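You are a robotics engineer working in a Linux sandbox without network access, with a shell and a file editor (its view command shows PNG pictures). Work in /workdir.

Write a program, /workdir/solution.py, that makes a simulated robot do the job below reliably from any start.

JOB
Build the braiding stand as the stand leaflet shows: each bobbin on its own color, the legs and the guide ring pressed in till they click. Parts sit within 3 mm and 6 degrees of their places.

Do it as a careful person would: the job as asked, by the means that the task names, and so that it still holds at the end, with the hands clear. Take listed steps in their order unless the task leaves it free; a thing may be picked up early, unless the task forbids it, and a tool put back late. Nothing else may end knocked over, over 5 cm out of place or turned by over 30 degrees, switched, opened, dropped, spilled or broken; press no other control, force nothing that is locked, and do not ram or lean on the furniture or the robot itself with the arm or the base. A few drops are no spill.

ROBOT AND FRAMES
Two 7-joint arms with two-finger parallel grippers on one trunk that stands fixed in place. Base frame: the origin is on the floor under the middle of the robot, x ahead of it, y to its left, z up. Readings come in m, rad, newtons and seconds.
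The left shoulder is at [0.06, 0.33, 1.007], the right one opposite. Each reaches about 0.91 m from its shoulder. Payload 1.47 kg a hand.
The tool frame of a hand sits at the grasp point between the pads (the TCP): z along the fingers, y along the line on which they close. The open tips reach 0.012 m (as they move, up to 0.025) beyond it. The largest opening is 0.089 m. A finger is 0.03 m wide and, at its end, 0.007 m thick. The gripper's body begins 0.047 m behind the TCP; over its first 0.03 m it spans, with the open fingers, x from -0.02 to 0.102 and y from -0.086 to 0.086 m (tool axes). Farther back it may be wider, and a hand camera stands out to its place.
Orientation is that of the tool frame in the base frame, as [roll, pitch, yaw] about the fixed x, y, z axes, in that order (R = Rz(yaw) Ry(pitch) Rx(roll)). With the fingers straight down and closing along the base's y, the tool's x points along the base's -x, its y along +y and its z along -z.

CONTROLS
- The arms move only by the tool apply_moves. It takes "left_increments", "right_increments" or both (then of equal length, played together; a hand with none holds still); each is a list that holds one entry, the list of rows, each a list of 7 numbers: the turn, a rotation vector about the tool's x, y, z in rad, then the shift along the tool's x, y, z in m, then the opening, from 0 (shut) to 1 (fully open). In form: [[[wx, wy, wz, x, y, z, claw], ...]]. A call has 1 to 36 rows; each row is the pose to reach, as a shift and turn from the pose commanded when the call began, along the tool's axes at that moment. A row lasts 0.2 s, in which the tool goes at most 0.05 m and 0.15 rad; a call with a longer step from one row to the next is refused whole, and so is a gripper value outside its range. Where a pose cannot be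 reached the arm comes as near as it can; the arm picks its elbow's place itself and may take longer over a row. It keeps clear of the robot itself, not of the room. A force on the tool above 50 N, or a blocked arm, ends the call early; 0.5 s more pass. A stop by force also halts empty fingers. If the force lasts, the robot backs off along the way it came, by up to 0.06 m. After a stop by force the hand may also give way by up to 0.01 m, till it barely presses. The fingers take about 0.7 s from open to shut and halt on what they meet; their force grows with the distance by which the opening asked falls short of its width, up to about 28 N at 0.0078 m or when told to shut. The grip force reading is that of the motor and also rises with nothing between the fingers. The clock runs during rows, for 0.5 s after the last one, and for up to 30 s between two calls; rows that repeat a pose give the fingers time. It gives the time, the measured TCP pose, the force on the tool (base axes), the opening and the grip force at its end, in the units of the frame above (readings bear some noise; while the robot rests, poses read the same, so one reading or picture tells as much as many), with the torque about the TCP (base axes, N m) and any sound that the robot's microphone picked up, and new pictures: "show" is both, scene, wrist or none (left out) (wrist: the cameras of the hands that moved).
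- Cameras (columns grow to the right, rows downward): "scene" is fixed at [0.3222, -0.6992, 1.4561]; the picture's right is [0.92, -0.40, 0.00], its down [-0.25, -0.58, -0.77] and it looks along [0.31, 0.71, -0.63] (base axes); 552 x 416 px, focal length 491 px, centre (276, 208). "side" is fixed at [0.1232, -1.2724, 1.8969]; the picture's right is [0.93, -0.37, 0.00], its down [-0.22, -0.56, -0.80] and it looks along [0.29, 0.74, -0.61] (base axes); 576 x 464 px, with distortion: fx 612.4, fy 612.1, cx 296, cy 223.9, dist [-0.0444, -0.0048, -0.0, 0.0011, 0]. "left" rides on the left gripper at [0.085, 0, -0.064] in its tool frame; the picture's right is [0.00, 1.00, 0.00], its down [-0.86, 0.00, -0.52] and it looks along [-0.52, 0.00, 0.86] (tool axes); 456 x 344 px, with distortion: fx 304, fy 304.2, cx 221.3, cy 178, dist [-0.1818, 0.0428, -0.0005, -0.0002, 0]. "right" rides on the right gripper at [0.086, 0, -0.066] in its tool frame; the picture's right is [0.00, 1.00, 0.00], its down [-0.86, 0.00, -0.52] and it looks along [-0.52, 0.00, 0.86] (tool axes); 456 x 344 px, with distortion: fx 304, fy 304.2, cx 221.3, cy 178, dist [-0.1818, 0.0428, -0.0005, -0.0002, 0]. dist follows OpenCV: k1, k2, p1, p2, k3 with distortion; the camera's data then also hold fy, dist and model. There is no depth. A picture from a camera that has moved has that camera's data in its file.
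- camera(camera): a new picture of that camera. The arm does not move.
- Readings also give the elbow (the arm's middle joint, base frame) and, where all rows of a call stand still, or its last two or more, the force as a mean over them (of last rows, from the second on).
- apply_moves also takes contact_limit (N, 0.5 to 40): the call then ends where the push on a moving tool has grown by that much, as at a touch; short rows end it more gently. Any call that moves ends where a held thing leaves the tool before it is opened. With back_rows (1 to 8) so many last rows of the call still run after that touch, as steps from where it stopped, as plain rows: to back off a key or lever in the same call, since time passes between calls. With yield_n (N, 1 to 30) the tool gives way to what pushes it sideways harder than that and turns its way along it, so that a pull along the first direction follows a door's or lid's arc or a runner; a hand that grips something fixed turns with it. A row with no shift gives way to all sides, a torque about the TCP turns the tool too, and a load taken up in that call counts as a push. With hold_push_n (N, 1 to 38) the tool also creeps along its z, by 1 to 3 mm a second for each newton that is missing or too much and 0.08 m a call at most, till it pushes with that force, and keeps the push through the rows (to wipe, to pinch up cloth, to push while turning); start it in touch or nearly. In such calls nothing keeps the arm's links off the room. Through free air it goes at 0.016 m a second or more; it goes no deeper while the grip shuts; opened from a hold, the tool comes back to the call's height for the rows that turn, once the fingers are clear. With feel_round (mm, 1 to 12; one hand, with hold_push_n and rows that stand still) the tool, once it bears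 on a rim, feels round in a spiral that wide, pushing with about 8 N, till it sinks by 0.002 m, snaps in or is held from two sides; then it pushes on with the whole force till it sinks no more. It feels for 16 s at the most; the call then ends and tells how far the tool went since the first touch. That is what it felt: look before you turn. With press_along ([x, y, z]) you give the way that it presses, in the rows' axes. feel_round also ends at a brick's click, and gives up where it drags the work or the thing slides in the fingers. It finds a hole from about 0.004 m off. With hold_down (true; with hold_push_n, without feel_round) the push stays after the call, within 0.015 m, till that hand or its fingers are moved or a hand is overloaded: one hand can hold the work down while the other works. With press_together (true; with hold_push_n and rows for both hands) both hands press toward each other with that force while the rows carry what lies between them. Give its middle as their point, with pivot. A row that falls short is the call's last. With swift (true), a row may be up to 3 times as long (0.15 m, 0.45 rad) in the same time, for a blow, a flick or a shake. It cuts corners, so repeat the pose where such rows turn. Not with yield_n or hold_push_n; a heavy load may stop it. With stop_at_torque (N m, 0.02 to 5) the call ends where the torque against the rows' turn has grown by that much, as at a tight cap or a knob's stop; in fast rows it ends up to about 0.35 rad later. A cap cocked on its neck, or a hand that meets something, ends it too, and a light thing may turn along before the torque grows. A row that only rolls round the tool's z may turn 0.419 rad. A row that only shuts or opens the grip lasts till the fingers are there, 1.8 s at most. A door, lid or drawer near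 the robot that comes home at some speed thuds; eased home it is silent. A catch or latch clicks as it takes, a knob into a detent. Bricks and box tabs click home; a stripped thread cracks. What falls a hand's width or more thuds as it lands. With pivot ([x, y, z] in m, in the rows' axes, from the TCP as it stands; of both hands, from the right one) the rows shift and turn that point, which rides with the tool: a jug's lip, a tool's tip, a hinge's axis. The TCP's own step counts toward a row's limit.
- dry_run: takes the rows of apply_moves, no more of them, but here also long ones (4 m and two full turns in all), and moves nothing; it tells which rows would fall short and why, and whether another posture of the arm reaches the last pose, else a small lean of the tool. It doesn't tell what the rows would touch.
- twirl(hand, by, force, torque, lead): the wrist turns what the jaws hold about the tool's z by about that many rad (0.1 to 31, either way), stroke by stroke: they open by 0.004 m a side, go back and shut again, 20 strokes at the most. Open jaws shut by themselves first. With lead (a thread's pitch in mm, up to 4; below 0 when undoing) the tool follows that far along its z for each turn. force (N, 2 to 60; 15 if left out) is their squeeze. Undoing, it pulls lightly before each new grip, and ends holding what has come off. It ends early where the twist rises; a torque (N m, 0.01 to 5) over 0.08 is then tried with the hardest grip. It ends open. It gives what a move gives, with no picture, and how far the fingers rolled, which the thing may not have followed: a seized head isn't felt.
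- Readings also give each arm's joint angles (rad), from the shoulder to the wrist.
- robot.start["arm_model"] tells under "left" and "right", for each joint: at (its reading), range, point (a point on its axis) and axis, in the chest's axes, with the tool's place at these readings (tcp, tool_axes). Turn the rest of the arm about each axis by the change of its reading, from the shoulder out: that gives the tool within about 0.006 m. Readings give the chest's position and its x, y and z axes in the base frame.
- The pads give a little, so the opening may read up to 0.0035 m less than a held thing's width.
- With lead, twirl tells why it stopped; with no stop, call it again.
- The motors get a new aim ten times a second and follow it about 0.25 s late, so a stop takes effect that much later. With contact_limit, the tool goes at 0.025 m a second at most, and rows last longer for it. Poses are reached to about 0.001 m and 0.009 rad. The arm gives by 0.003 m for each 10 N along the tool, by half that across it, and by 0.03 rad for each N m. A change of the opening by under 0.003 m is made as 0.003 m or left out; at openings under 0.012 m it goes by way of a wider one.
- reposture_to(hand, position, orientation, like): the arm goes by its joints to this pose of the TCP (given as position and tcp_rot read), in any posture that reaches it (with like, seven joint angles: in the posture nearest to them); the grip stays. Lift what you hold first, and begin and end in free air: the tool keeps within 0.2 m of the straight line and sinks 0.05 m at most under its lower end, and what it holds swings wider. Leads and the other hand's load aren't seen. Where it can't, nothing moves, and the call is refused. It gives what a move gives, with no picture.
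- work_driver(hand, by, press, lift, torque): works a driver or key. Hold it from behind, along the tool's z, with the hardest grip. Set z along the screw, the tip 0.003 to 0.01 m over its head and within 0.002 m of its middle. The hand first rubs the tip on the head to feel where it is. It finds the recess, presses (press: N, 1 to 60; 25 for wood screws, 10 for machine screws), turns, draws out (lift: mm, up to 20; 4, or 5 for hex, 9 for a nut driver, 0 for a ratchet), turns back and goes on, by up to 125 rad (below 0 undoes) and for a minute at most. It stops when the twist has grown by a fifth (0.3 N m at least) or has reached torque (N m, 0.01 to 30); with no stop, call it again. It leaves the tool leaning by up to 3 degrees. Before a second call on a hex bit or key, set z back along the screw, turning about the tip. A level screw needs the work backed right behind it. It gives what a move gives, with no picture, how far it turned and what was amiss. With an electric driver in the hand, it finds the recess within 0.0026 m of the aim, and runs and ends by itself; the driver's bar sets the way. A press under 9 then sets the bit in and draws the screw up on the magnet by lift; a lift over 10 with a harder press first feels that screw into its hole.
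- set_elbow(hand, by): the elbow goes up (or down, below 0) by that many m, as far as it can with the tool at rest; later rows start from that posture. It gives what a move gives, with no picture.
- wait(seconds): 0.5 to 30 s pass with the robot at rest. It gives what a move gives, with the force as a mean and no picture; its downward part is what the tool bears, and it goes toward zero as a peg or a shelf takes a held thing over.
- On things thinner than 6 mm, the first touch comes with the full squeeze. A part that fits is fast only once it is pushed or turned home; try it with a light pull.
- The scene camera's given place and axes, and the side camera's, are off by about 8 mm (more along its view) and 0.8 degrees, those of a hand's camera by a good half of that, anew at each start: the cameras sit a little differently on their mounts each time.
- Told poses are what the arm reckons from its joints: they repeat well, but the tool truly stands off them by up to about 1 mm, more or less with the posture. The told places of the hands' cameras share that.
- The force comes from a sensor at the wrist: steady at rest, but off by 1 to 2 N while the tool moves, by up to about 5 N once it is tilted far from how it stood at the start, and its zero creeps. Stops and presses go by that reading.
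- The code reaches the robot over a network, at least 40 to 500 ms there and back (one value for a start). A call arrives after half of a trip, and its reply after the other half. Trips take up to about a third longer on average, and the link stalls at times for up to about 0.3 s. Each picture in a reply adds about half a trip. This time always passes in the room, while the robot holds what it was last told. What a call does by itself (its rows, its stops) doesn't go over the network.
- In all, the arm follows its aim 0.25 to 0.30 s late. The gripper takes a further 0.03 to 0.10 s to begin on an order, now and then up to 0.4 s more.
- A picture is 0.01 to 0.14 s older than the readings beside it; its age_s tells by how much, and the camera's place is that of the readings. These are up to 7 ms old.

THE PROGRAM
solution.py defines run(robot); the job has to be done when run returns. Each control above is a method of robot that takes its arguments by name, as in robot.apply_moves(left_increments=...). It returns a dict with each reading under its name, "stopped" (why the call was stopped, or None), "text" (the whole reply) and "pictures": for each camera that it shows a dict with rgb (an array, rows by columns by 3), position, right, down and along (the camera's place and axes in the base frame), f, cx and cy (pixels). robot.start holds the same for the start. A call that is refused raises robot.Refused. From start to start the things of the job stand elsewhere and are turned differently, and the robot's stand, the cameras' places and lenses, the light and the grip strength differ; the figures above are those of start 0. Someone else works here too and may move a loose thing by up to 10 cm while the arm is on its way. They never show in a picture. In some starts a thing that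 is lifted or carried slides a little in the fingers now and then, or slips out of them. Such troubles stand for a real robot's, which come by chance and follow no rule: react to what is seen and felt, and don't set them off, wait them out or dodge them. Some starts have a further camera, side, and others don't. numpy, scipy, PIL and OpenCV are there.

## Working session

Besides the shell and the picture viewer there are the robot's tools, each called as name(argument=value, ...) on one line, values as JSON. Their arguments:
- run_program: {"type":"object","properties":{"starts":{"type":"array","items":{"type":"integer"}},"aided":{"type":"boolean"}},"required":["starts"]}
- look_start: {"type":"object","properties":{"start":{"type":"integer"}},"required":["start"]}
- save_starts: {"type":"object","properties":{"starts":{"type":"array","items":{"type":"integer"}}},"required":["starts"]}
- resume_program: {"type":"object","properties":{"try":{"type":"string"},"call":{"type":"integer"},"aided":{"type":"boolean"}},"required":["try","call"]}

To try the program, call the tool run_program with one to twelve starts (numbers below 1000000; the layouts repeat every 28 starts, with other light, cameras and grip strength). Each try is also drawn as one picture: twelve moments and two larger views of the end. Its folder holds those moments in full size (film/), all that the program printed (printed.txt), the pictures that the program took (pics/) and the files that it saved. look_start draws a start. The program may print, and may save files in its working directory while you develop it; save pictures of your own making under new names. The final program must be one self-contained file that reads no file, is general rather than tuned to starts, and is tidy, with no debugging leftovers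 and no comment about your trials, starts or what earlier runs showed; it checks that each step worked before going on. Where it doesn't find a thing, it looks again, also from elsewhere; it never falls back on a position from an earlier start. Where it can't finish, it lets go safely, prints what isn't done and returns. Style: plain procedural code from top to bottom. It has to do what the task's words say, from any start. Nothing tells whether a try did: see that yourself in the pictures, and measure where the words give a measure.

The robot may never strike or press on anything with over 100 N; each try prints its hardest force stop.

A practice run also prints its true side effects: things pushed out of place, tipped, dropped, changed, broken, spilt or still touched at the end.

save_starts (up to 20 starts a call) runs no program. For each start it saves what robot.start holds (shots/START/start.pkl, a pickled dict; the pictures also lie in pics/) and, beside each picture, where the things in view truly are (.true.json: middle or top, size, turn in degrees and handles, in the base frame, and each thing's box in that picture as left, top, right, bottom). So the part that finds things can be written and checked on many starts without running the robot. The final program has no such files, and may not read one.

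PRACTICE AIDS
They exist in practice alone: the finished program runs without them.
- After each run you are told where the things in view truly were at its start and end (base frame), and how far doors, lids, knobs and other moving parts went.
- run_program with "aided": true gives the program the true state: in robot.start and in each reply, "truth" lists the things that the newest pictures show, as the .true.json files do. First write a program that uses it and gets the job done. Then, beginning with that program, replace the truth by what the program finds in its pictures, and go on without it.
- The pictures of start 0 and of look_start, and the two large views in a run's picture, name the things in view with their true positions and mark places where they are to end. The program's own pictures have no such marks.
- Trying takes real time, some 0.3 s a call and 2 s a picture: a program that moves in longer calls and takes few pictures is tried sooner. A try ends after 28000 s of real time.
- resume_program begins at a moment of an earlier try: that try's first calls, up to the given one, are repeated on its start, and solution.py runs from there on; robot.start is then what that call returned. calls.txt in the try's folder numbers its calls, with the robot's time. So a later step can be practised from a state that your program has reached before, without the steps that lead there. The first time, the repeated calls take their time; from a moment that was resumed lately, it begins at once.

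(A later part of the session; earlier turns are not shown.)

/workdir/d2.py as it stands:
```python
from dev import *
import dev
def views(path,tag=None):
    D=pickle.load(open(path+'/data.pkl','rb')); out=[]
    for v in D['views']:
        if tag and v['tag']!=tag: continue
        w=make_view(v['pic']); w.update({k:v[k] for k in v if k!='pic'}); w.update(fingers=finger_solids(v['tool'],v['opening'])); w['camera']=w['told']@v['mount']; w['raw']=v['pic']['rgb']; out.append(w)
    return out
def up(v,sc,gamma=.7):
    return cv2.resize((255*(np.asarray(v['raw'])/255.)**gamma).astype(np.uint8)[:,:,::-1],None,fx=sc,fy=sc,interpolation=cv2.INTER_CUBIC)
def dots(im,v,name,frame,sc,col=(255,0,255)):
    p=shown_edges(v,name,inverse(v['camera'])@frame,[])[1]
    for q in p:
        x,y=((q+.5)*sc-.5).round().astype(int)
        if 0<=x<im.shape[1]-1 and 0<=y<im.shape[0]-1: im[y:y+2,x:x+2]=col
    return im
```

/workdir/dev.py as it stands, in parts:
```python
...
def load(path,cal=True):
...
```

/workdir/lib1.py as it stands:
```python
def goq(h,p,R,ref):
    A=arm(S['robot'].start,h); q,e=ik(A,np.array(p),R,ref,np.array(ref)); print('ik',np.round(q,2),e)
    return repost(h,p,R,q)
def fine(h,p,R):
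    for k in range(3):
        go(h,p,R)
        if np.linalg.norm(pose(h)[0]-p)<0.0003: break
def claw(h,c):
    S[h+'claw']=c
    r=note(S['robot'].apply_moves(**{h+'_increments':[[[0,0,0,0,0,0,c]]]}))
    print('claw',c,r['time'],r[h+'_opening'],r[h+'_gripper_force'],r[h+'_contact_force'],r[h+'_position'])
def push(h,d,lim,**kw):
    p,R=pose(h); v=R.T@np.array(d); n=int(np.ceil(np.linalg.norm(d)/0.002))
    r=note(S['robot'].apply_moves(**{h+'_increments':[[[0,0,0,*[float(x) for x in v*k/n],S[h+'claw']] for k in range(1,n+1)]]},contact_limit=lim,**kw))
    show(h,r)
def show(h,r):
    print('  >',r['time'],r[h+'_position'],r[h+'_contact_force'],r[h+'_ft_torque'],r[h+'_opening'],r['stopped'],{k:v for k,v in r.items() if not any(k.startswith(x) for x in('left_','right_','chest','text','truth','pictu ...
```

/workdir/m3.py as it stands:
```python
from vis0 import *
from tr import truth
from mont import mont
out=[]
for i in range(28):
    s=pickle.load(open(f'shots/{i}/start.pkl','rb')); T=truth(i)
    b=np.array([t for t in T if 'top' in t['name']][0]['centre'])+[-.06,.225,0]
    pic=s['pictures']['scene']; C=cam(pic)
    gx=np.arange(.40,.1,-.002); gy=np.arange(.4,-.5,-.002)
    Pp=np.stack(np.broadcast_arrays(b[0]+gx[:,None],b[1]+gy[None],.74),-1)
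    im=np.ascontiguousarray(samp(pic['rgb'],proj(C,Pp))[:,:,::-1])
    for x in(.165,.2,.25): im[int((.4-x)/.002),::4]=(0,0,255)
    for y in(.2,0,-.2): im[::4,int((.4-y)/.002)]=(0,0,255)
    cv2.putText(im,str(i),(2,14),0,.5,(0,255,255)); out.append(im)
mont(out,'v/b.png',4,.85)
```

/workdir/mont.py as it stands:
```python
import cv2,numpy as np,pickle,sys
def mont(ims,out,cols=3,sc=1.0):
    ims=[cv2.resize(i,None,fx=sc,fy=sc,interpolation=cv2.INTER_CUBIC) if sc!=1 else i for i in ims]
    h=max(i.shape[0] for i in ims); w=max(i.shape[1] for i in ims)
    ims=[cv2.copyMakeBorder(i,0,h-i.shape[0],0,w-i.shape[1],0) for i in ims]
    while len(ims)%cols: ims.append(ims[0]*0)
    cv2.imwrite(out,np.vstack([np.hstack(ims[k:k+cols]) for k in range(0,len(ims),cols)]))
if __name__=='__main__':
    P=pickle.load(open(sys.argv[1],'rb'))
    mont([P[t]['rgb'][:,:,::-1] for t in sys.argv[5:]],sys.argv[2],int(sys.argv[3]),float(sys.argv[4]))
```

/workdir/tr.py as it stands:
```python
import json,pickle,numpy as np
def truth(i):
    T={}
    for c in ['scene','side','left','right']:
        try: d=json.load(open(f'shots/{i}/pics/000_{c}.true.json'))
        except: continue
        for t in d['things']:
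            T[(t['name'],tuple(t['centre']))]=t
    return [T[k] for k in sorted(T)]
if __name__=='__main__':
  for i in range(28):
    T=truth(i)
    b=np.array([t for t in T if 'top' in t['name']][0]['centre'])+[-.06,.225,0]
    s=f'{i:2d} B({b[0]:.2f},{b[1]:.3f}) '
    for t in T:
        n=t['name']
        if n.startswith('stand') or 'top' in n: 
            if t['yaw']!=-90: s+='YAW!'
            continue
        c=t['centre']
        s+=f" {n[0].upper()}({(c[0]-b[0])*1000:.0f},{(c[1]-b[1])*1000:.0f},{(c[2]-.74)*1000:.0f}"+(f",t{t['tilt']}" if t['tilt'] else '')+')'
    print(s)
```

```bash
cd /workdir; sq(){ sed 's/  */ /g' | cut -c1-${1:-200}; }; echo == 235; grep -m1 -B14 "no free way" runs/020_start235/log.txt | sq; echo == 239; grep -E -B6 "SETBACK" runs/020_start239/log.txt | head -36| sq; echo == 245;  grep -B7 -A0 "SETBACK" runs/020_start245/log.txt | sq; grep -h "reposture" runs/020_*/log.txt | sq | head -20
```

```text
== 235
 263.5 feel_to l [0.7481 0.0601 0.828 ] lag [ 0.2 -0.2 23.8] F [-0.8 0.8 0.2] op 0.03 touch 
 266.0 feel_to l [0.7474 0.065 0.8281] lag [-0.2 0.2 23.9] F [-0.7 1.2 0.5] op 0.03 touch 
 268.4 feel_to l [0.7444 0.0615 0.8272] lag [-0.2 0.3 23. ] F [-1.2 1.2 0.1] op 0.03 touch 
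 270.9 feel_to l [0.75 0.0613 0.8282] lag [ 0.5 -0.6 24. ] F [-1.2 1. 0.4] op 0.03 touch 
 270.9 lowered False [ 3.1 -1.1 20. ]
 272.0 align fit base [ 0.3 -0.3 0.3 0. 0. 3.3] [0.9]
 272.0 in hand 0.55 [-0.1 0.4 -0.1 -2.6 2.8] alt 0.76 [ -2.9 0.2 -0.1 -0.1 -150.9] truth wound bobbin err [ 0.2 -0.5 0.2] tilt 8
 278.7 feel_to l [0.7479 0.0627 0.807 ] lag [0.9 0. 3.7] F [-0.7 0.8 0.5] op 0.03 touch 
 278.7 lowered True [ 1. 0. -0.3]
 281.1 judge in_seat red bobbin 0.62 [-0.1 0.4 -1. ]
 281.1 plan left 3.40 pick tilt 33 [1.7 0.4 1.3] place tilt 60 [ 1.7 0.8 -2.4] grasp [-7. 0. 23.7] 0.9s
 281.1 plan right 3.29 pick tilt 49 [-1.3 0.8 -1. ] place tilt 40 [ 0.9 0.6 -1.4] grasp [ 0. 0. 23.7] 0.5s
 281.1 CHOOSE green bobbin right seat 1.4s
 288.4 plan right 3.29 pick tilt 49 [-1.3 0.8 -1. ] place tilt 40 [ 0.9 0.6 -1.4] grasp [-0. 0. 23.7] 0.6s
 289.9 SETBACK no free way for the right hand
== 239
 107.2 judge look_again large weight 0.83 [-0.4 -0.5 -1.9]
 107.2 look [ 0.4905 -0.0572 0.7571] 0.0 truth large counterweight err [ 1.5 -0.2 2.1] tilt 0 1.6s
 107.2 plan left 1.06 pick tilt 0 [ 0. 0.8 -0.3] place tilt 0 [-0. 1.1 0. ] grasp [ 0. 0. 20.9] 0.8s
 116.8 feel_to l [ 0.4903 -0.0568 0.7778] lag [-0.2 0.4 -0.2] F [0.3 0. 0.2] op 0.0539 
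 117.9 set_fingers l [ 0.4903 -0.0573 0.7782] lag [-0.2 -0.2 0.3] F [-0. -0. 0.] op 0.0399 
 119.3 move l [ 0.4906 -0.0571 0.8145] lag [ 0.4 -0. -61.3] F [0.3 0. 0.5] op 0.0 stopped in row 1 (left hand): the held thing left the tool; the commanded pose is now the measured one [0.712, 0.539, 
 119.3 SETBACK stopped in row 1 (left hand): the held thing left the tool; the commanded pose is now the measured one
--
 327.3 search 0.69 (array([ 0.2, 0.1, -0. ]), 0.1)
 327.3 judge look_again red bobbin 0.79 [ 0.7 0.6 -0.9]
 327.3 look [0.566 0.3385 0.7672] 0.1 truth wound bobbin err [-0. -0.5 1.2] tilt 0 1.6s
 327.3 plan left 0.72 pick tilt 20 [-0.7 0.5 1.7] place tilt 20 [ 0. 0.6 -0. ] grasp [-0. 0. 20.2] 1.2s
 335.3 feel_to l [0.5632 0.3441 0.7861] lag [ 0.7 -0.3 -0.1] F [-0.5 -0.3 -0.1] op 0.0448 
 336.5 set_fingers l [0.5633 0.3442 0.7862] lag [ 0.7 -0.1 0.1] F [-0.4 -0.3 -0.1] op 0.0 
 336.5 SETBACK the fingers stand at 0.0 mm
--
 501.1 search 0.72 (array([ 0.3, 0.4, -0.1]), 0.0)
 501.1 judge look_again yellow bobbin 0.79 [ 0.2 1.2 -0.9]
 501.1 look [0.7079 0.3805 0.7655] 0.0 truth wound bobbin err [-0.1 -0.5 -0.5] tilt 0 3.0s
 501.1 plan left 0.37 pick tilt 0 [0. 0.9 0.7] place tilt 0 [ 0. 0.9 -0. ] grasp [ 0. 0. 20.2] 1.3s
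 512.9 feel_to l [0.7077 0.3801 0.7857] lag [-0.2 -0.4 0.1] F [ 0.1 -0.3 -0.1] op 0.0437 
 514.4 set_fingers l [0.7078 0.3802 0.786 ] lag [-0.1 -0.2 0.4] F [ 0.1 -0.2 0. ] op 0.0301 
 518.4 SETBACK stopped (left hand): the held thing left the tool; the commanded pose is now the measured one
--
 578.2 plan right none
 578.2 plan right none
 578.2 plan right none
 578.2 plan right none
 578.2 plan right none
 578.2 plan right none
 578.2 SETBACK no grasp was found
--
 667.8 plan right none
 667.8 plan right none
 667.8 plan right none
 667.8 plan right none
== 245
 63.6 plan right 1.41 pick tilt 10 [ 0.2 0.6 -1. ] place tilt 10 [ 0. 0.8 -0. ] grasp [ 0. 0. 22.9] 0.7s
 98.9 search 0.79 (array([-0.1, 0. , -0.2]), 0.2)
 98.9 judge look_again large weight 0.74 [-0.2 -0. -1.4]
 98.9 look [ 0.599 -0.1275 0.7531] 0.2 truth large counterweight err [-1. -0.5 -1.9] tilt 0 0.3s
 98.9 plan right 1.43 pick tilt 10 [ 0.2 0.5 -0.9] place tilt 10 [ 0. 0.8 -0. ] grasp [-0. 0. 22.9] 0.5s
 105.8 feel_to r [ 0.5981 -0.131 0.7761] lag [1. 0.1 0.4] F [ 0.9 -0.6 2. ] op 0.054 
 107.0 set_fingers r [ 0.597 -0.1311 0.7752] lag [-0.3 -0. -0.6] F [ 0.2 -0.3 1.4] op 0.0 
 107.0 SETBACK the fingers stand at 0.0 mm
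 343.3 reposture left False [-0.16 0.75 0.01 0.93 -0.02 1.39 0.19] [ 0.23 -0.05 0.01 0.06 -0.35 0.04 -1.72] [-7.2 81.2 14. ] 
 347.4 reposture left False [-0.4 0.8 0. 0.87 0.33 1.35 1.9 ] [ 0.33 -0.05 -0.17 0.08 -0.22 0.03 -1.77] [ -5.3 93.8 -13.6] 
 198.5 reposture right False [ 0.43 0.86 0. 0.95 -0.31 1.14 -2.09] [ 0.02 -0.18 0.03 0.28 0.33 -0.02 1.82] [-90.9 62.4 -8.5] 
```

```bash
cd /workdir && sq(){ sed 's/  */ /g' | cut -c1-${1:-200}; }; sed -n '/CHOOSE ring/,$p' runs/020_start236/log.txt | grep -v "^.*align\|STOCK" | sq 150 | awk 'NR<=24 || NR>=66' | head -70
```

```text
 656.5 CHOOSE ring right seat 1.1s
 656.5 plan right 2.18 pick tilt 10 [ 0.4 0.5 -1.6] place tilt 10 [-0. 1. 0.] grasp [-8.1 0. 23.9] 0.8s
 663.5 search 0.71 (array([ 0.6, -0.2, 0.6]), 0.3)
 663.5 judge look_again ring 0.62 [ 0. -0.2 -0.4]
 663.5 look [ 0.4932 -0.4383 0.7498] 0.3 truth guide ring err [ 0.2 -0.3 -0.2] tilt 0 3.9s
 663.5 plan right 2.17 pick tilt 10 [ 0.4 0.5 -1.6] place tilt 10 [-0. 1. 0.] grasp [-8.1 0. 23.9] 0.8s
 674.0 feel_to r [ 0.4949 -0.435 0.7748] lag [-0.2 0. 0. ] F [0.1 0. 0.5] op 0.0676 
 675.7 set_fingers r [ 0.495 -0.435 0.775] lag [-0. 0. 0.2] F [ 0.3 -0.2 0.6] op 0.0539 
 683.5 in hand 0.58 [ 0.2 0.1 0.1 -1.6 -1.5] alt 0.58 [ 0.1 0.1 0.1 -1.6 -1.5] truth guide ring err [ 0.5 0.5 -0.2] tilt 0
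 688.8 feel_to r [ 0.6944 -0.0837 0.9326] lag [ 0.5 0.1 12.9] F [ 0. -0.1 1. ] op 0.0539 touch 
 689.9 bear_down r [ 0.6947 -0.0835 0.9325] lag [0.3 0.2 3.1] F [-0.7 -0.6 4.2] op 0.0539 
 691.0 bear_down r [ 0.6945 -0.0835 0.9326] lag [0.6 0.5 5.3] F [0.4 0.1 5.7] op 0.0539 
 692.1 bear_down r [ 0.6946 -0.0835 0.9326] lag [0.7 0.7 7. ] F [ 0. -0.1 7.9] op 0.0539 
 693.0 bear_down r [ 0.6944 -0.0833 0.9327] lag [0. 0.4 0.1] F [ 0.5 -0.2 1.1] op 0.0539 
 695.6 feel_to r [ 0.6929 -0.083 0.9328] lag [-0.4 0.3 13.1] F [0.2 0.1 0.8] op 0.0539 touch 
 698.3 feel_to r [ 0.6946 -0.0853 0.9327] lag [ 0.6 -0.4 13. ] F [ 0.1 -0.3 0.9] op 0.0539 touch 
 700.9 feel_to r [ 0.6943 -0.0823 0.934 ] lag [-0.4 0.5 14.3] F [0. 0.1 0.8] op 0.0539 touch 
 703.6 feel_to r [ 0.6928 -0.0846 0.9324] lag [ 0.4 -0.5 12.7] F [ 0.3 -0.2 1. ] op 0.0539 touch 
 706.2 feel_to r [ 0.6951 -0.0847 0.9326] lag [-0.2 0. 12.9] F [-0.2 0.3 1. ] op 0.0539 touch 
 708.8 feel_to r [ 0.6936 -0.0818 0.9341] lag [ 0.2 0.3 14.4] F [-0.1 0. 0.9] op 0.0539 touch 
 711.4 feel_to r [ 0.6928 -0.0857 0.9341] lag [-0.2 -0.1 14.4] F [ 0. -0.2 0.7] op 0.0539 touch 
 714.0 feel_to r [ 0.6961 -0.083 0.9328] lag [ 0.2 0.1 13.1] F [ 0.2 -0.5 1. ] op 0.0539 touch 
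 716.6 feel_to r [ 0.6914 -0.0828 0.9339] lag [-0.4 0.2 14.2] F [ 0.3 -0.1 0.8] op 0.0539 touch 
 719.1 feel_to r [ 0.6953 -0.086 0.9338] lag [ 0.4 -0. 14.1] F [-0.1 0. 0.6] op 0.0539 touch 
 812.2 lowered False [ 2.1 -0.1 9.6]
 813.3 SETBACK it did not go into its seat
 822.8 feel_to r [ 0.4955 -0.4364 0.7743] lag [ 0.4 -0.4 4.2] F [ 0.2 -0.1 0.3] op 0.0539 touch 
 894.0 plan left none
 894.0 plan right 2.20 pick tilt 10 [ 0.4 0.5 -1.6] place tilt 10 [-0. 1. 0.] grasp [-8.1 -0. 23.9] 0.7s
 894.0 CHOOSE ring right seat 1.0s
 907.3 plan right 2.21 pick tilt 10 [ 0.4 0.5 -1.6] place tilt 10 [-0. 1. 0.] grasp [-8.1 0. 23.9] 0.7s
 914.0 search 0.71 (array([ 0. , -0.1, 0. ]), 0.2)
 914.0 judge look_again ring 0.58 [-0. -0. -0.1]
 914.0 look [ 0.4937 -0.4397 0.7495] 0.2 truth guide ring err [ 0.7 -0.7 -0.5] tilt 0 3.9s
 914.0 plan right 2.17 pick tilt 10 [ 0.4 0.5 -1.6] place tilt 10 [-0. 1. 0.] grasp [-8.1 -0. 23.9] 0.7s
 924.6 feel_to r [ 0.495 -0.4372 0.7741] lag [-0.6 -0.8 -0.3] F [ 0.3 0. -0.2] op 0.0679 
 926.5 set_fingers r [ 0.4943 -0.4372 0.7744] lag [-1.1 -0.6 0. ] F [ 0. -0. 0.2] op 0.0539 
 934.2 in hand 0.57 [ 0.2 0.3 -0. 0.9 3. ] alt 0.58 [ 0.2 0.4 -0. 1.1 1.6] truth guide ring err [ 0.5 -0.6 -0.5] tilt 1
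 940.1 feel_to r [ 0.6931 -0.0833 0.9241] lag [0.2 0.7 4.4] F [-0.5 -0.2 0.5] op 0.0539 touch 
 940.1 lowered True [0.2 0.7 0.4]
 942.3 judge in_seat ring 0.64 [ 0.1 0.6 -0. ]
 948.5 feel_to r [ 0.6996 -0.0817 0.9392] lag [-0.4 0.1 -0.3] F [0.1 0.2 0. ] op 0.038 
 949.8 feel_to r [ 0.6997 -0.0817 0.9364] lag [0.1 0. 9.2] F [-0.2 -0.3 0.9] op 0.038 touch 
 951.0 bear_down r [ 0.6999 -0.0817 0.9364] lag [0.3 0.1 3.5] F [-0.6 -0.4 3.7] op 0.038 
 952.1 bear_down r [ 0.6999 -0.0817 0.9362] lag [0.6 0.3 6.8] F [0.3 0.4 7.8] op 0.038 
 953.2 bear_down r [ 0.6999 -0.0816 0.9361] lag [ 0.7 0.4 10.2] F [-0.3 0. 11.1] op 0.0383 
 954.3 bear_down r [ 0.7002 -0.0814 0.936 ] lag [ 1.3 0.7 13.6] F [-1.7 -0.6 15.7] op 0.0389 
 955.4 bear_down r [ 0.7001 -0.0815 0.936 ] lag [ 2.1 1. 17.1] F [-1.2 -0.1 18.4] op 0.0389 
 957.1 bear_down r [ 0.6999 -0.0808 0.9349] lag [ 2.5 2. 19.5] F [-0.1 0.1 20.9] op 0.0415 
 958.2 bear_down r [ 0.7001 -0.0811 0.9358] lag [ 2.9 2.3 23.9] F [-1. 0. 25.7] op 0.0365 
 959.3 bear_down r [ 0.6999 -0.0814 0.9353] lag [ 3.3 2.5 26.9] F [-2.1 0.1 29.7] op 0.0368 
 960.4 bear_down r [ 0.6996 -0.0811 0.9349] lag [ 3.9 3.1 30. ] F [-0.9 0.4 32.1] op 0.0368 snap 
 962.0 bear_down r [ 0.6994 -0.0823 0.935 ] lag [-0.3 -0.6 0.1] F [ 0.2 -0.5 2. ] op 0.0377 stopped in row 4 (right hand): the held thing left the too
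```

```bash
cd /workdir && sq(){ sed 's/  */ /g' | cut -c1-${1:-200}; }; sed -n '/CHOOSE top/,/CHOOSE ring/p' runs/020_start236/log.txt | sq 170 | tail -22; sed -n '/CHOOSE ring/,$p' runs/020_start236/log.txt | grep -E "align|in hand|STOCK|lowered" | sq 170; cat > t12.py <<'EOF'
from d2 import *
V=[v for v in views('runs/020_start236') if v['time']>640 and v['tag'] in('look_in_hand','build_in')]
for v in V: print(v['time'],v['tag'],[(t['name'],t['centre'],t['tilt']) for t in v['truth'] if t['name'] in('round stand top','guide ring')])
cv2.imwrite('v/a.png',np.vstack([np.hstack([up(v,1.4) for v in V[k:k+2]]) for k in (0,len(V)-2)]))
EOF
python t12.py
```

```text
 619.4 CHOOSE top right seat 0.1s
 625.5 plan right 0.55 pick tilt 0 [-0. 0.9 0.1] place tilt 0 [-0. 1.2 -1.2] grasp [-0. 43.3 10. ] 0.1s
 633.5 judge look_again top 0.87 [-0.1 -0.2 0.2]
 633.5 look [ 0.7104 -0.3103 0.7698] 0.1 truth round stand top err [ 0.4 -0.3 -0.2] tilt 0 0.5s
 633.5 plan right 0.55 pick tilt 0 [-0. 0.9 0.1] place tilt 0 [ 0. 1.2 -1.2] grasp [ 0. 43.3 10. ] 0.1s
 640.7 feel_to r [ 0.7114 -0.2664 0.7792] lag [ 1. 0.6 -0.5] F [0.1 0.1 0.4] op 0.0679 
 642.5 set_fingers r [ 0.7112 -0.2665 0.7792] lag [ 0.5 0.3 -0.4] F [ 0.1 -0.1 0.6] op 0.0531 
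 648.7 align fit base [ 0.2 0.1 -0.1 0. 0. -1.7] [0.96]
 648.7 in hand 0.83 [ 0.8 0.3 0.1 -7. -3.8] alt 0.83 [ 0.8 0.3 0.1 -6.9 -4. ] truth round stand top err [ 0.7 0.9 -0.3] tilt 0
 654.2 feel_to r [ 0.6473 -0.0852 0.9013] lag [ 0.1 -0.3 3.3] F [ 0.2 -0.1 0.5] op 0.0531 touch 
 654.2 lowered True [ 0.1 -0.2 -0.5]
 656.5 judge in_seat top 0.82 [ 0.1 -0.5 -0.1]
 656.5 plan left none
 656.5 plan right 2.18 pick tilt 10 [ 0.4 0.5 -1.6] place tilt 10 [-0. 1. 0.] grasp [-8.1 0. 23.9] 0.8s
 656.5 CHOOSE ring right seat 1.1s
 683.5 align fit base [-0.2 -0.2 0.1 0. 0. 0.7] [0.91]
 683.5 in hand 0.58 [ 0.2 0.1 0.1 -1.6 -1.5] alt 0.58 [ 0.1 0.1 0.1 -1.6 -1.5] truth guide ring err [ 0.5 0.5 -0.2] tilt 0
 726.5 lowered False [ 3. -1.2 10.5]
 727.6 align fit base [0.3 0.1 0. 0. 0. 0.4] [0.83]
 727.6 in hand 0.59 [ 0.4 0.3 0.1 -1.5 -18. ] alt 0.60 [ 0.3 0.3 0.3 -1.5 -22.2] truth guide ring err [ 0.6 0.5 -0.4] tilt 1
 769.7 lowered False [ 3.2 -0.5 10.4]
 770.6 align fit base [ 0.2 -0. 0. 0. 0. -0.1] [0.89]
 770.6 in hand 0.55 [ 0.1 0.3 -0.4 -0.9 -20.5] alt 0.55 [ 0.6 0.3 -0.9 -1. -23. ] TAKEN truth guide ring err [ 0.2 -0.3 -0.9] tilt 0
 812.2 lowered False [ 2.1 -0.1 9.6]
 857.3 align fit base [-0.3 0.2 0.3 0. 0. -1.1] [0.95 0. 0.84]
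 894.0 align fit base [ 0. -0.2 0.6 0. 0. 4.3] [0.88 0. 0.67]
 894.0 STOCK 5s [ 0.69 -0.0854 0.7727] [ 0.6907 -0.0849 0.7709] {'ring': ([0.495, -0.441, 0.751], 0.1)}
 934.2 align fit base [ 0.1 -0.2 0. 0. 0. 1.2] [0.75]
 934.2 in hand 0.57 [ 0.2 0.3 -0. 0.9 3. ] alt 0.58 [ 0.2 0.4 -0. 1.1 1.6] truth guide ring err [ 0.5 -0.6 -0.5] tilt 1
 940.1 lowered True [0.2 0.7 0.4]
648.7 look_in_hand [('round stand top', [0.69, -0.085, 0.917], 0), ('guide ring', [0.493, -0.438, 0.75], 0)]
656.5 build_in [('round stand top', [0.69, -0.086, 0.893], 0), ('guide ring', [0.493, -0.438, 0.75], 0)]
683.5 look_in_hand [('round stand top', [0.69, -0.086, 0.893], 0), ('guide ring', [0.691, -0.085, 0.924], 0)]
727.6 look_in_hand [('round stand top', [0.691, -0.085, 0.893], 0), ('guide ring', [0.69, -0.085, 0.924], 1)]
770.6 look_in_hand [('round stand top', [0.691, -0.085, 0.893], 0), ('guide ring', [0.69, -0.085, 0.924], 0)]
934.2 look_in_hand [('round stand top', [0.691, -0.085, 0.893], 0), ('guide ring', [0.691, -0.083, 0.925], 1)]
942.3 build_in [('round stand top', [0.691, -0.085, 0.893], 0), ('guide ring', [0.691, -0.084, 0.9], 0)]
```

View /workdir/v/a.png

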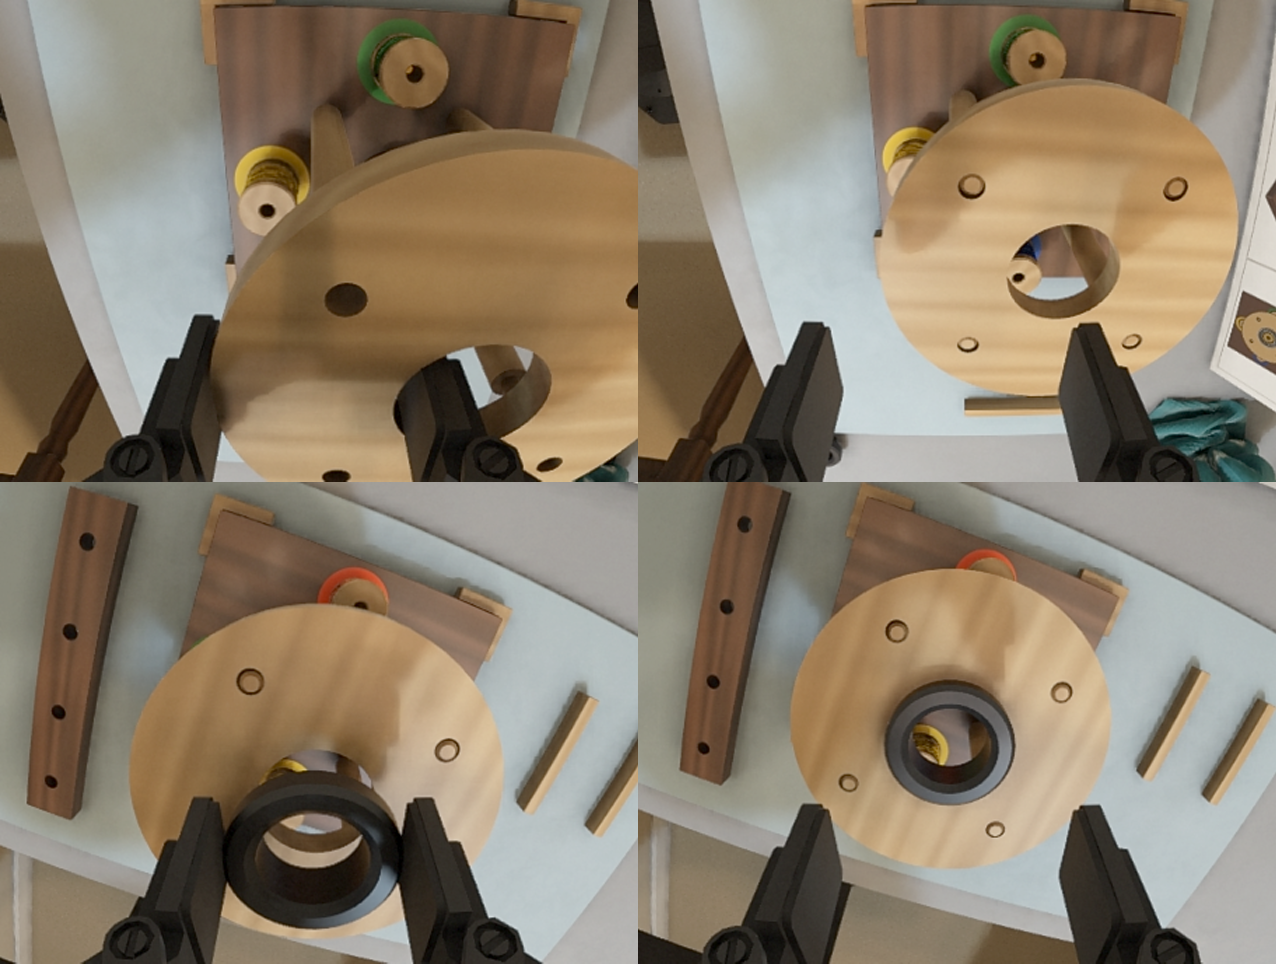

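```bash
cd /workdir && cat > t12.py <<'EOF'
from dev import *
for path in sorted(glob.glob('runs/0[12][0789]_*/data.pkl')):
    if '010' in path or '019' in path: continue
    D=pickle.load(open(path,'rb'))
    V=[v for v in D['views'] if v['tag']=='look_in_hand' and v['held'][0]=='ring']
    for i,v in enumerate(V):
        t1=V[i+1]['time'] if i+1<len(V) else 1e9; h=v['hand']
        tr=[t for t in v['truth'] if t['name']=='guide ring'][0]; tp=[t for t in v['truth'] if t['name']=='round stand top'][0]
        off=np.array(tr['centre'])-v['tool'][:3,3]-[tp['centre'][0],tp['centre'][1],.899]
        out=[]
        for s in D['sends']:
            if v['time']<s['r']['time']<t1 and s['who']=='feel_to' and s['r'][h+'_opening']>.05 and s['r'][h+'_opening']<.056:
                p=(s['r'][h+'_position']+off)*1000
                if abs(p[0])<20: out.append('(%.1f,%.1f|%.1f)'%tuple(p))
        print(path[5:17],h[0],tr['turn'] if 'turn' in tr else '',' '.join(out))
EOF
python t12.py; python - <<'EOF'
import json
for t in json.load(open('/workdir/shots/0/pics/000_scene.true.json')) if False else []: print(t)
import glob
f=glob.glob('/workdir/shots/0/**/*scene*.true.json',recursive=True)[0]
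d=json.load(open(f)); d=d if isinstance(d,list) else d[list(d)[0]]
for t in d:
    if 'ring' in t['name'] or 'top' in t['name']: print(t)
EOF
```

```text
017_start1/d r  (0.7,1.0|1.2)
017_start10/ r  (0.8,0.4|8.9)
017_start4/d r  (-0.5,0.8|1.6)
017_start6/d r  (0.1,-0.8|8.1) (0.0,-0.1|8.2) (0.3,-1.8|8.4) (1.1,0.3|8.5) (-1.6,-1.3|9.2) (1.7,-1.3|8.7) (-0.9,0.6|9.8) (0.1,-2.4|9.1) (1.5,-0.2|1.0)
018_start14/ r  (0.6,-0.5|1.7)
018_start2/d r  (1.1,0.0|1.2)
018_start5/d l  (1.6,-1.3|9.5) (-0.1,-0.9|1.2)
018_start7/d r  (0.7,-0.5|-0.9)
018_start8/d r  (0.1,-0.2|9.3) (0.0,0.5|9.1) (0.3,-1.7|7.9)
018_start9/d r  (-1.1,0.1|8.3)
020_start227 r  (-0.4,-0.3|6.0) (-0.6,0.3|5.8) (-1.4,-2.4|7.7) (0.8,0.7|8.0) (-1.7,-0.4|5.2)
020_start236 r  (0.5,0.6|8.6) (-1.0,1.3|8.8) (0.7,-1.0|8.7) (0.4,2.0|10.0) (-1.1,-0.3|8.4) (1.2,-0.4|8.6) (-0.3,2.5|10.1) (-1.1,-1.4|10.1) (2.2,1.3|8.8) (-2.5,1.5|9.9) (1.4,-1.7|9.8) (0.3,3.1|9.9) (-2.3,-0.9|9.8) (3.0,-0.6|10.2)
020_start236 r  (-0.9,-0.1|8.8) (-2.3,-0.5|9.0) (-0.7,-1.3|8.4) (0.2,0.7|9.5) (-3.2,-0.4|10.2) (0.8,-1.6|9.4) (-2.2,1.3|10.2) (-1.9,-2.1|10.1) (1.1,-0.2|9.5) (-3.2,0.8|10.4) (-0.4,-3.2|10.2) (0.0,2.3|10.5) (-3.5,-1.6|10.1) (2.0,-1.0|10.5)
020_start236 r  (-0.4,0.3|10.0) (-0.8,0.1|10.1) (-0.6,-0.5|10.0) (0.7,1.1|10.6) (-2.2,-0.4|11.3) (1.5,-0.2|10.8) (-0.4,2.0|11.1) (-1.9,-1.6|11.5) (2.3,0.7|10.2) (-3.0,1.6|11.3) (1.0,-2.8|11.6) (-0.2,3.1|11.4) (-2.4,-1.9|11.3) (1.7,0.0|10.1)
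020_start236 r  (-0.4,1.3|0.8)
020_start237 l  (-0.9,-0.4|8.6) (-0.7,0.9|8.6) (-1.1,-1.0|8.7) (0.3,1.3|8.7) (-2.6,-0.2|10.4) (1.4,-0.5|8.7) (-1.4,1.4|10.0) (-1.5,-1.5|10.2) (0.4,1.2|8.9) (-1.8,1.0|10.0) (0.0,-2.2|10.6) (0.4,2.4|10.4) (-2.8,-1.1|10.3) (1.5,-0.9|9.0)
020_start237 l  (-1.0,-0.6|8.5)
020_start240 r  (0.3,-1.0|9.9) (-0.2,0.4|8.6) (-0.4,-2.9|11.3) (0.1,0.5|2.9)
020_start245 r  (-1.1,-0.5|0.9)
020_start246 l  (0.7,0.0|1.1)Traceback (most recent call last):
  File "<stdin>", line 6, in <module>
TypeError: 'float' object is not iterable
```

```bash
cd /workdir && grep -l feel_round *.py src/* v/*.py runs/*/*.py runs/*/*.txt 2>/dev/null | head -20; grep -h -i -E "felt|feel" runs/00*/printed.txt runs/01[0-6]*/printed.txt | cut -c1-260 | head -20; ls runs/015_start0 runs/008*; grep -n -A12 feel_round m3.py m2.py lib1.py 2>/dev/null | cut -c1-200 | head -40
```

```text
body.py
runs/006_start0/solution.py
runs/008_start0/solution.py
runs/015_start0/solution.py
   feel 46.5 [0.6898 0.0177 0.7698] [0.006 0.003 1.   ] [-3.3, -8.5, 7.4] [-0.53, -1.98, 5.44] None [-0.0006, 0.0016, -0.0011] 
   feel 73.8 [0.6897 0.0157 0.7843] [-0.036 -0.032  0.999] [-0.2, -0.2, 0.2] [-0.86, -0.54, 5.67] None [-0.0011, -0.0012, -0.0008] ght hand): it sank and bears again, or is held from two sides; the com
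   feel 101.4 [0.7552 0.0152 0.7705] [-0.013  0.005  1.   ] [0.4, 0.6, 0.5] [-1.83, 1.32, 4.22] None [-0.0008, -0.0001, -0.0205] ft hand): it sank and bears again, or is held from two sides; the comm
   feel 126.8 [0.6242 0.0158 0.7709] [-0.003 -0.     1.   ] [0.5, 0.1, 0.2] [-2.1, 1.05, 4.29] None [-0.0013, 0.0002, -0.0214] ft hand): it sank and bears again, or is held from two sides; the comm
   feel 150.4 [ 0.7257 -0.0201  0.7565] [0.005 0.001 1.   ] [-4.9, 2.7, 1.2] [-0.45, 0.41, 4.22] snap [-0.0006, 0.0011, -0.0131] ft hand): it sank and bears again, or is held from two sides; the comm
   feel 152.7 [ 0.7266 -0.0206  0.7563] [-0.002  0.004  1.   ] [-9.5, 4.9, 10.5] [-8.73, 4.27, 8.21] None None 
   feel 154.9 [ 0.7291 -0.0214  0.7566] [-0.01   0.008  1.   ] [-11.3, 5.5, 15.2] [-11.1, 5.48, 13.95] None None 
   feel 157.1 [ 0.7303 -0.0222  0.7565] [-0.018  0.011  1.   ] [-12.6, 5.9, 19.9] [-12.69, 6.05, 18.8] None None 
   feel 159.4 [ 0.732  -0.0232  0.7538] [-0.025  0.015  1.   ] [-12.8, 6.3, 24.1] [-13.28, 6.24, 22.91] None None 
   feel 161.6 [ 0.7361 -0.0251  0.7351] [-0.031  0.017  0.999] [0.0, 0.7, 19.2] [-5.6, 2.95, 22.4] None None 
   feel 163.8 [ 0.7371 -0.0257  0.7198] [-0.031  0.018  0.999] [-6.3, 3.0, 34.2] [-2.73, 1.87, 26.11] None None 
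   feel 187.8 [0.7273 0.051  0.7569] [-0.007  0.006  1.   ] [-3.3, 1.5, 9.1] [-1.76, 0.78, 7.68] snap None 
   feel 211.7 [ 0.6563 -0.0222  0.7583] [-0.009 -0.001  1.   ] [0.3, 0.1, 1.5] [-0.04, 0.57, 4.84] None [0.0004, -0.0003, -0.0118] ft hand): it sank and bears again, or is held from two sides; the comm
   feel 214.0 [ 0.6589 -0.0229  0.7582] [-0.016  0.002  1.   ] [-0.7, 0.8, 9.3] [-0.69, 0.79, 7.86] None None 
   feel 216.2 [ 0.6621 -0.0245  0.7576] [-0.027  0.007  1.   ] [-0.1, 0.7, 14.3] [-0.42, 0.84, 13.33] None None 
   feel 218.4 [ 0.6606 -0.0235  0.7571] [-0.026  0.006  1.   ] [-7.1, 4.5, 19.7] [-6.43, 4.3, 19.3] snap None 
   feel 244.0 [0.6565 0.0497 0.7585] [0.005 0.011 1.   ] [-0.1, 0.3, 0.8] [-0.44, 0.18, 4.64] None [0.0015, 0.0007, -0.0119] ft hand): it sank and bears again, or is held from two sides; the comm
   feel 246.3 [0.659  0.0486 0.7579] [-0.004  0.013  1.   ] [-1.0, 0.8, 9.4] [-1.2, 0.77, 8.05] None None 
   feel 248.5 [0.6595 0.0479 0.7579] [-0.007  0.014  1.   ] [-3.8, 1.1, 14.6] [-3.44, 1.4, 13.97] None None 
   feel 250.8 [0.6599 0.0466 0.7576] [-0.011  0.016  1.   ] [-5.4, 0.9, 18.7] [-6.23, 1.62, 18.8] None None 
runs/008_start0:
calls.txt
film
film.png
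pics
pics.pkl
printed.txt
solution.py

runs/015_start0:
calls.txt
data.pkl
film
film.png
log.txt
pics
printed.txt
solution.py
```

```bash
cd /workdir && cat > t15.py <<'EOF'
# pokes per part
from dev import *
import re,collections
res=collections.defaultdict(list)
for path in sys.argv[1:]:
    name=None; pk=None
    for l in open(path+'/log.txt'):
        m=re.search(r'CHOOSE (.*?) (left|right) ',l)
        if m: name=m.group(1).split()[-1] if 'bobbin' in l else re.sub(r' \d','',m.group(1))
        if 'in hand' in l: pk=[]
        if pk is not None and 'feel_to' in l: pk.append('%.0f'%(float(re.search(r'lag \[\s*(\S+)\s+(\S+)\s+(\S+?)\s*\]',l).group(3))-4))
        if pk is not None and 'bear_down' in l and not pk[-1].endswith('b'): pk[-1]+='b'
        if 'lowered' in l: res[name].append(','.join(pk)+('' if 'True' in l else 'X')); pk=None
for n,r in res.items(): print(n,len(r),' | '.join(r))
EOF
python t15.py runs/017* runs/018* runs/020*
```

```text
large weight 22 30,31,29,32,-1 | 30,-2 | 30,-2 | 30,30,31,29,-2 | 30,30,31,30,28,31,16b | -1 | -2 | 29b,30,28,30,-3 | 29b | 28b | 30,29,30,30,29,31,29,30,31,-2 | -1 | -0 | -1 | -1 | 30,28,30,31,-2 | -1 | -1 | 1 | 30,30,31,31,-2 | -1 | 29b
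small weight 22 16,16,16,17,-1 | 16,16,18,15,15,17,-1 | 16,-1 | -1 | 16,16,15,16,-2 | 16,16,16,17,-1 | 15b | -2 | -0 | 16,15,15,16,-2 | 7b | 15b,15,14,16,-3 | 16,15,16,16,-3 | 15b | -0 | -2 | 15b,16,16,17,-2 | 15b | 14b,14,14,14,14,14,14,14,14,13b,13b,5b | 16,16,16,18,-1 | 0 | 16,-1
bobbin 85 0 | 0 | -1 | 17b | 18b | 20,0 | 22,22,21,21,21,21,21,21,21,21,21,21,3b | 16b,19,18,16b,19,15b,16,19,10b | -1 | 18b | 8b | -1 | -2 | 19,19,20,20,-1 | 2b | 19,19,19,20,-2 | -1 | 0 | 19,-1 | 0 | -1 | 18b | -0 | -1 | 18b | 22,21,22,22,21,22,22,20,22,21,22,22,1 | -1 | 0 | 18b | 19,19,-1 | -1 | -0 | 19,-1 | -0 | 16b,16b,16,16b,17,16b,16,16b,16b,17,16b,16b,16,16bX | -1 | 19,20,19,20,-2 | 19,-2 | 18b | -1 | -1 | 19,20,19,21,-1 | 22,22,22,20,21,21,21,21,21,21,21,-0 | -0 | -1 | 19,-1 | -1 | -1 | -1 | 1 | -2 | -1 | -0 | -1 | -1 | 17b,16b,17,17,16b,17,17,17,17,16b,17,16b,15bX | 2b | 19,-1 | 18,-2 | -1 | 20,20,20,20,20,20,20,20,20,20,20,20,19,20X | -0 | -1 | -2 | -0 | -2 | -2 | -1 | 19,-1 | -0 | -0 | -1 | 18b | -1 | 0 | -1 | -0 | -1 | -1 | 18b,19,19,18,19,18,19,19,18,19,19,18,19,18X | -1 | -0 | -1 | 19,19,20,19,-1 | -2
leg 72 11,13,13,0b | 1b | 12,1b | 1b | 1b | 11,-1b | 14,15,2b | -1b | 1b | 12,1b | 0b | 13,2b | 11,-0b | 2b | 12,1b | 1b | 1b | 12,1b | 0b | 12,1b | 0b | 1b | 1b | 2b | 1b | -0b | 1b | 15,3b | 1b | 1b | 12,0b | 1b | 12,14,11,13,13,13,13,13,14,13,13,13,13,13X | 12,12,12,12,12,12,12,12,12,12,12,11,11,11X | 1b | 2b | 0b | 1b | 2b | 1b | 1b | 2b | 1b | 1b | 1b | 12,14,12,14,14,13,13,13,14,13,14,13,13,13X | 13,13,13,13,13,13,13,13,13,13,13,12,12,12X | 1b | 13,2b | 13,1b | 2b | 1b | 1b | 1b | 2b | 14,13,14,14,14,2b | 1b | 1b | 12,1b | 13,13,13,1b | 1b | 2b | 12,14,2b | 2b | 1b | 2b | 1b | 1b | 2b | 1b | 14,15,2b | 0b
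top 23 11,11,11,10,11,11,11,11,11,11,11,10,11,11X | 12,13,13,12,13,13,13,13,12,13,13,12,13,13X | 13,13,13,12,13,13,12,13,12,13,13,13,13,13X | 0 | 11,11,11,12,11,10,10,11,11,12,11,12,12,11X | 11,11,11,12,11,11,12,11,12,12,9,12,12,12X | 11,12,11,11,12,12,12,11,12,12,11,12,12,12X | -1 | 11,-0 | -1 | -0 | -0 | 0 | -1 | 11,12,12,12,-1 | -1 | -1 | -1 | -1 | 0 | 11,0 | 0 | 0
ring 20 1 | 9b | 1 | 8b,8,8,8,9,8,9,9,1 | 0 | 0 | 8b,0 | -1 | 9b,9,7b | 9b | 7b,7b,9,9,7b | 9b,9,9,10,9,9,10,10,9,10,10,10,10,10X | 9b,9,8,9,10,9,10,10,9,10,10,10,10,10X | 10b,10,10,10,11,10,11,11,10,11,11,11,11,10X | 0 | 9b,9,9,9,10,9,10,10,9,10,11,10,10,9X | 8b | 9b,8,11,2b | 1 | 0
```

```bash
cd /workdir && sq(){ sed 's/  */ /g' | cut -c1-${1:-200}; }; grep -B12 -A10 "feel_round" runs/015_start0/solution.py | head -50; cat runs/015_start0/printed.txt | sq | head; grep -E "CHOOSE|lower|SETBACK|in hand" runs/015_start0/log.txt | sq 230 | head -50
```

```text
def lower_onto(job, hand, goal, entry):
    """Lowers the held part onto its pin or into its socket, which begins at entry above the goal."""
    name, grasp = job['held']
    tool, proud = goal @ inverse(grasp), PARTS[name].get('proud', 0)

    def gap():
        return (measured(job, hand) - tool)[2, 3]

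    move(job, hand, shifted(tool, (entry + 0.005) * UP))
    zero = force_on(job, hand)
    feel_to(job, hand, shifted(tool, -0.004 * UP))
    if entry and gap() > max(entry - 0.005, proud + 0.003):
        send(job, hand, [job['aim'][hand]] * 5, hold_push_n=9, feel_round=4, press_along=(-tool[2, :3]).tolist())
        relax(job, hand, zero)
    if proud + 0.002 < gap() < entry - 0.004:
        bear_down(job, hand, zero, 9)
    return gap() < proud + 0.0035, zero


def let_go(job, hand, frame):
    """Opens the fingers, leaves the part at frame and draws back."""
    name = job['held'][0]
    set_fingers(job, hand, PARTS[name]['width'] + ROOM)
Traceback (most recent call last):
 File "solution.py", line 1357, in run
 try: _run(robot)
 ~~~~^^^^^^^
 File "solution.py", line 1283, in run
 build_in(job, name)
```

```bash
cd /workdir && cat > t16.py <<'EOF'
import re,sys
for path in sys.argv[1:]:
    name=None; n=0; prev=False
    for l in open(path+'/log.txt'):
        m=re.search(r'CHOOSE (.*?) (left|right) ',l)
        if m: name=m.group(1)+' '+m.group(2)[0]; prev=False
        if ' plan ' in l and 'grasp' in l: pl=re.sub(r'.*pick','pick',l.strip())
        if 'align fit base' in l: al=l.split('base')[1].strip()
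        if 'in hand' in l: ih=l.strip(); n=0
        if 'feel_to' in l: n+=1
        if 'lowered' in l:
            if (n>7 or prev) and name[:4]!='ring' and not ('017' in path and name[:3]=='top'):
                if not prev: print(path[5:],name,re.sub(' +',' ',pl))
                print('    ',re.sub(' +',' ',ih.replace('truth ','').replace('wound ','')),'|',n,re.sub(' +',' ',l.split('lowered')[1].strip()))
            prev='False' in l
EOF
python t16.py runs/017* runs/018* runs/020*
```

```text
017_start10 yellow bobbin l pick tilt 20 turn 1.2 place tilt 20 turn -1.6 grasp [-0. 0. 20.2] 0.7s
     422.3 in hand 0.38 [ 0.5 -0.6 -1. -0.3 -0.8] alt 0.50 [ 0.3 -0.6 -5.9 0.2 -115.6] bobbin err [-0.9 -3.4 1.1] tilt 0 | 13 True [-2.7 -2.2 -0.6]
017_start10 blue bobbin r pick tilt 7 turn -0.2 place tilt 10 turn -0.2 grasp [ 0. 0. 20.2] 0.7s
     494.3 in hand 0.26 [-0.9 0.6 -0. -0.1 7.5] alt 0.31 [ -1.8 1. -0.2 -0.7 -41.8] bobbin err [-8.9 -1.8 -1.3] tilt 34 | 9 True [5.8 0.6 8.6]
018_start11 red bobbin l pick tilt 30 turn -1.0 place tilt 30 turn 0.7 grasp [-0. 0. 21.7] 0.4s
     232.3 in hand 0.54 [ 1.3 -1.2 0.7 -1.4 -24.8] alt 0.70 [ -0. -1.2 0.4 -0.5 -117.3] TAKEN bobbin err [-1.4 1.9 2. ] tilt 0 | 13 True [-2. -0.9 0.7]
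018_start3 red bobbin l pick tilt 29 turn 1.3 place tilt 60 turn 0.6 grasp [-7. -0. 23.7] 0.4s
     289.6 in hand 0.49 [ -0.2 -0.7 0.3 1.7 -15.1] alt 0.68 [ -3.2 -0.2 5.3 -0.2 172.6] TAKEN bobbin err [ 3.4 0.4 -4.6] tilt 2 | 14 False [ 2.8 -0.1 15.6]
     391.6 in hand 0.48 [ 0.4 -0.5 0.3 0.4 22.9] alt 0.73 [ -4.9 -0.5 11.3 -0.2 425.6] bobbin err [-0.5 0.1 -0.6] tilt 11 | 1 True [ 0.4 -0.2 -1.3]
018_start5 large weight l pick tilt 0 turn 0.4 place tilt 0 turn -0.0 grasp [-0. 0. 22.9] 0.6s
     132.2 in hand 0.81 [ -1. 0.8 -0.1 -1. -10.6] alt 0.82 [ -0.8 0.8 -0.3 -1. -10.3] large counterweight err [-0.8 -0. -0.9] tilt 0 | 10 True [-1.4 0.6 -1.6]
018_start5 blue bobbin l pick tilt 20 turn -1.6 place tilt 20 turn 1.6 grasp [-0. -0. 23.7] 0.8s
     367.1 in hand 0.45 [ 1. 0.7 -0.7 -0.6 0.7] alt 0.51 [ -2.2 0.7 -0.5 -1.8 -60.2] bobbin err [1.8 2.5 0.3] tilt 1 | 12 True [ 1.2 2.9 -0.3]
018_start7 leg 1 l pick tilt 20 turn -0.9 place tilt 20 turn -0.0 grasp [-13. 0. 56.2] 1.5s
     375.9 in hand 0.80 [ 1.1 -0.4 0. -1.7 -7.1] alt 0.81 [ 2.2 -0.5 -0.9 -2. -11.1] stand leg err [ 0.6 1.6 -0.2] tilt 0 | 14 False [ 3. -1.1 13.2]
     414.5 in hand 0.46 [ 0.2 -0.5 0.2 5.1 -15.5] alt 0.77 [ 2.1 -0.8 -0.9 1.6 -105.8] stand leg err [ 2.2 0.8 -2.6] tilt 5 | 14 False [ 3.3 -0.4 11.3]
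     454.3 in hand 0.30 [0.7 0.7 0.1 1.4 2.9] alt 0.70 [ 2.2 -0.8 -0.9 1.2 -205.5] TAKEN stand leg err [ 0. 1.6 -0. ] tilt 11 | 1 True [ 0.1 -0.6 0.8]
018_start9 leg 4 l pick tilt 10 turn 0.0 place tilt 10 turn -0.0 grasp [-6.6 -0. 57.9] 1.2s
     618.7 in hand 0.63 [-0.6 -1. 0.2 -4. 2.6] alt 0.65 [ 0.3 -1.1 0.1 -4.9 -6.7] stand leg err [-0.1 1.2 1.5] tilt 1 | 14 False [ 2.4 -0.9 13.1]
     655.1 in hand 0.52 [ 0.3 -0.4 0.2 0.8 -17.2] alt 0.67 [ 2.3 -0.3 -2. 0.7 -88.4] stand leg err [ 1.6 -0.2 0.8] tilt 4 | 14 False [ 2.3 -0.5 12.3]
     691.8 in hand 0.33 [ 0.6 -0.5 0.1 -1.9 26.3] alt 0.65 [ 1. -0.4 -1.3 0. -157.6] TAKEN stand leg err [-0.5 1.2 1.2] tilt 8 | 1 True [-0.1 0.2 1.4]
020_start227 red bobbin l pick tilt 29 [-0.5 1.3 -0.9] place tilt 60 [ 1.6 0.6 -2.1] grasp [-7. 0. 23.7] 0.5s
     230.2 in hand 0.57 [ 1.2 0.6 0.4 1.7 -10.9] alt 0.80 [ -2.2 0.8 8.2 -0. 395.6] TAKEN bobbin err [ 8.4 0.5 -4.7] tilt 1 | 13 False [-5. -2. 10.2]
     303.8 in hand 0.57 [ 1. 0.8 -0. -0.3 22.8] alt 0.80 [ -2.4 1. 8.3 0.1 393.8] bobbin err [ 0.4 -1.6 0.5] tilt 24 | 1 True [-0.1 0.6 1.8]
020_start235 red bobbin l pick tilt 30 [-0.6 0.9 1.5] place tilt 30 [ 0.6 0.6 -1.2] grasp [ 0. 0. 20.2] 0.7s
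     232.9 in hand 0.63 [-0.3 -0.1 0.2 1.6 -5.4] alt 0.76 [ -3.5 -0. 0.6 -0.2 -152.6] TAKEN bobbin err [-3.1 -0.3 -1. ] tilt 1 | 14 False [ 3.1 -1.1 20. ]
     272.0 in hand 0.55 [-0.1 0.4 -0.1 -2.6 2.8] alt 0.76 [ -2.9 0.2 -0.1 -0.1 -150.9] bobbin err [ 0.2 -0.5 0.2] tilt 8 | 1 True [ 1. 0. -0.3]
020_start239 small weight l pick tilt 22 [ 0.6 0.6 -1.4] place tilt 10 [0.2 1.1 1.6] grasp [ 0. 0. 23.8] 0.5s
     269.8 in hand 0.59 [ 1.2 1. 0.3 -0.2 -8.8] alt 0.72 [ 0. 0.8 2.3 -0.4 -100.5] TAKEN small counterweight err [ 2.6 3.2 -2.7] tilt 3 | 12 True [ 1.3 3.4 -4.4]
020_start245 blue bobbin l pick tilt 29 [-0.7 0.8 -0.8] place tilt 60 [ 1.3 1.1 -2.1] grasp [ 0. 0. 21.7] 0.8s
     405.2 in hand 0.64 [-0.3 1.4 0. 1.1 -9.2] alt 0.77 [ -1.5 1.3 5. 0.1 180.9] TAKEN bobbin err [ 2.7 0.3 -4.3] tilt 1 | 14 False [ 3.1 -0.7 18. ]
     444.5 in hand 0.55 [-0.5 1.2 0.2 0.5 15.6] alt 0.75 [ -1.1 1.1 4.1 0.1 181.5] bobbin err [-0.6 -1.8 -1.6] tilt 11 | 1 True [-0. 0. -1.3]
```

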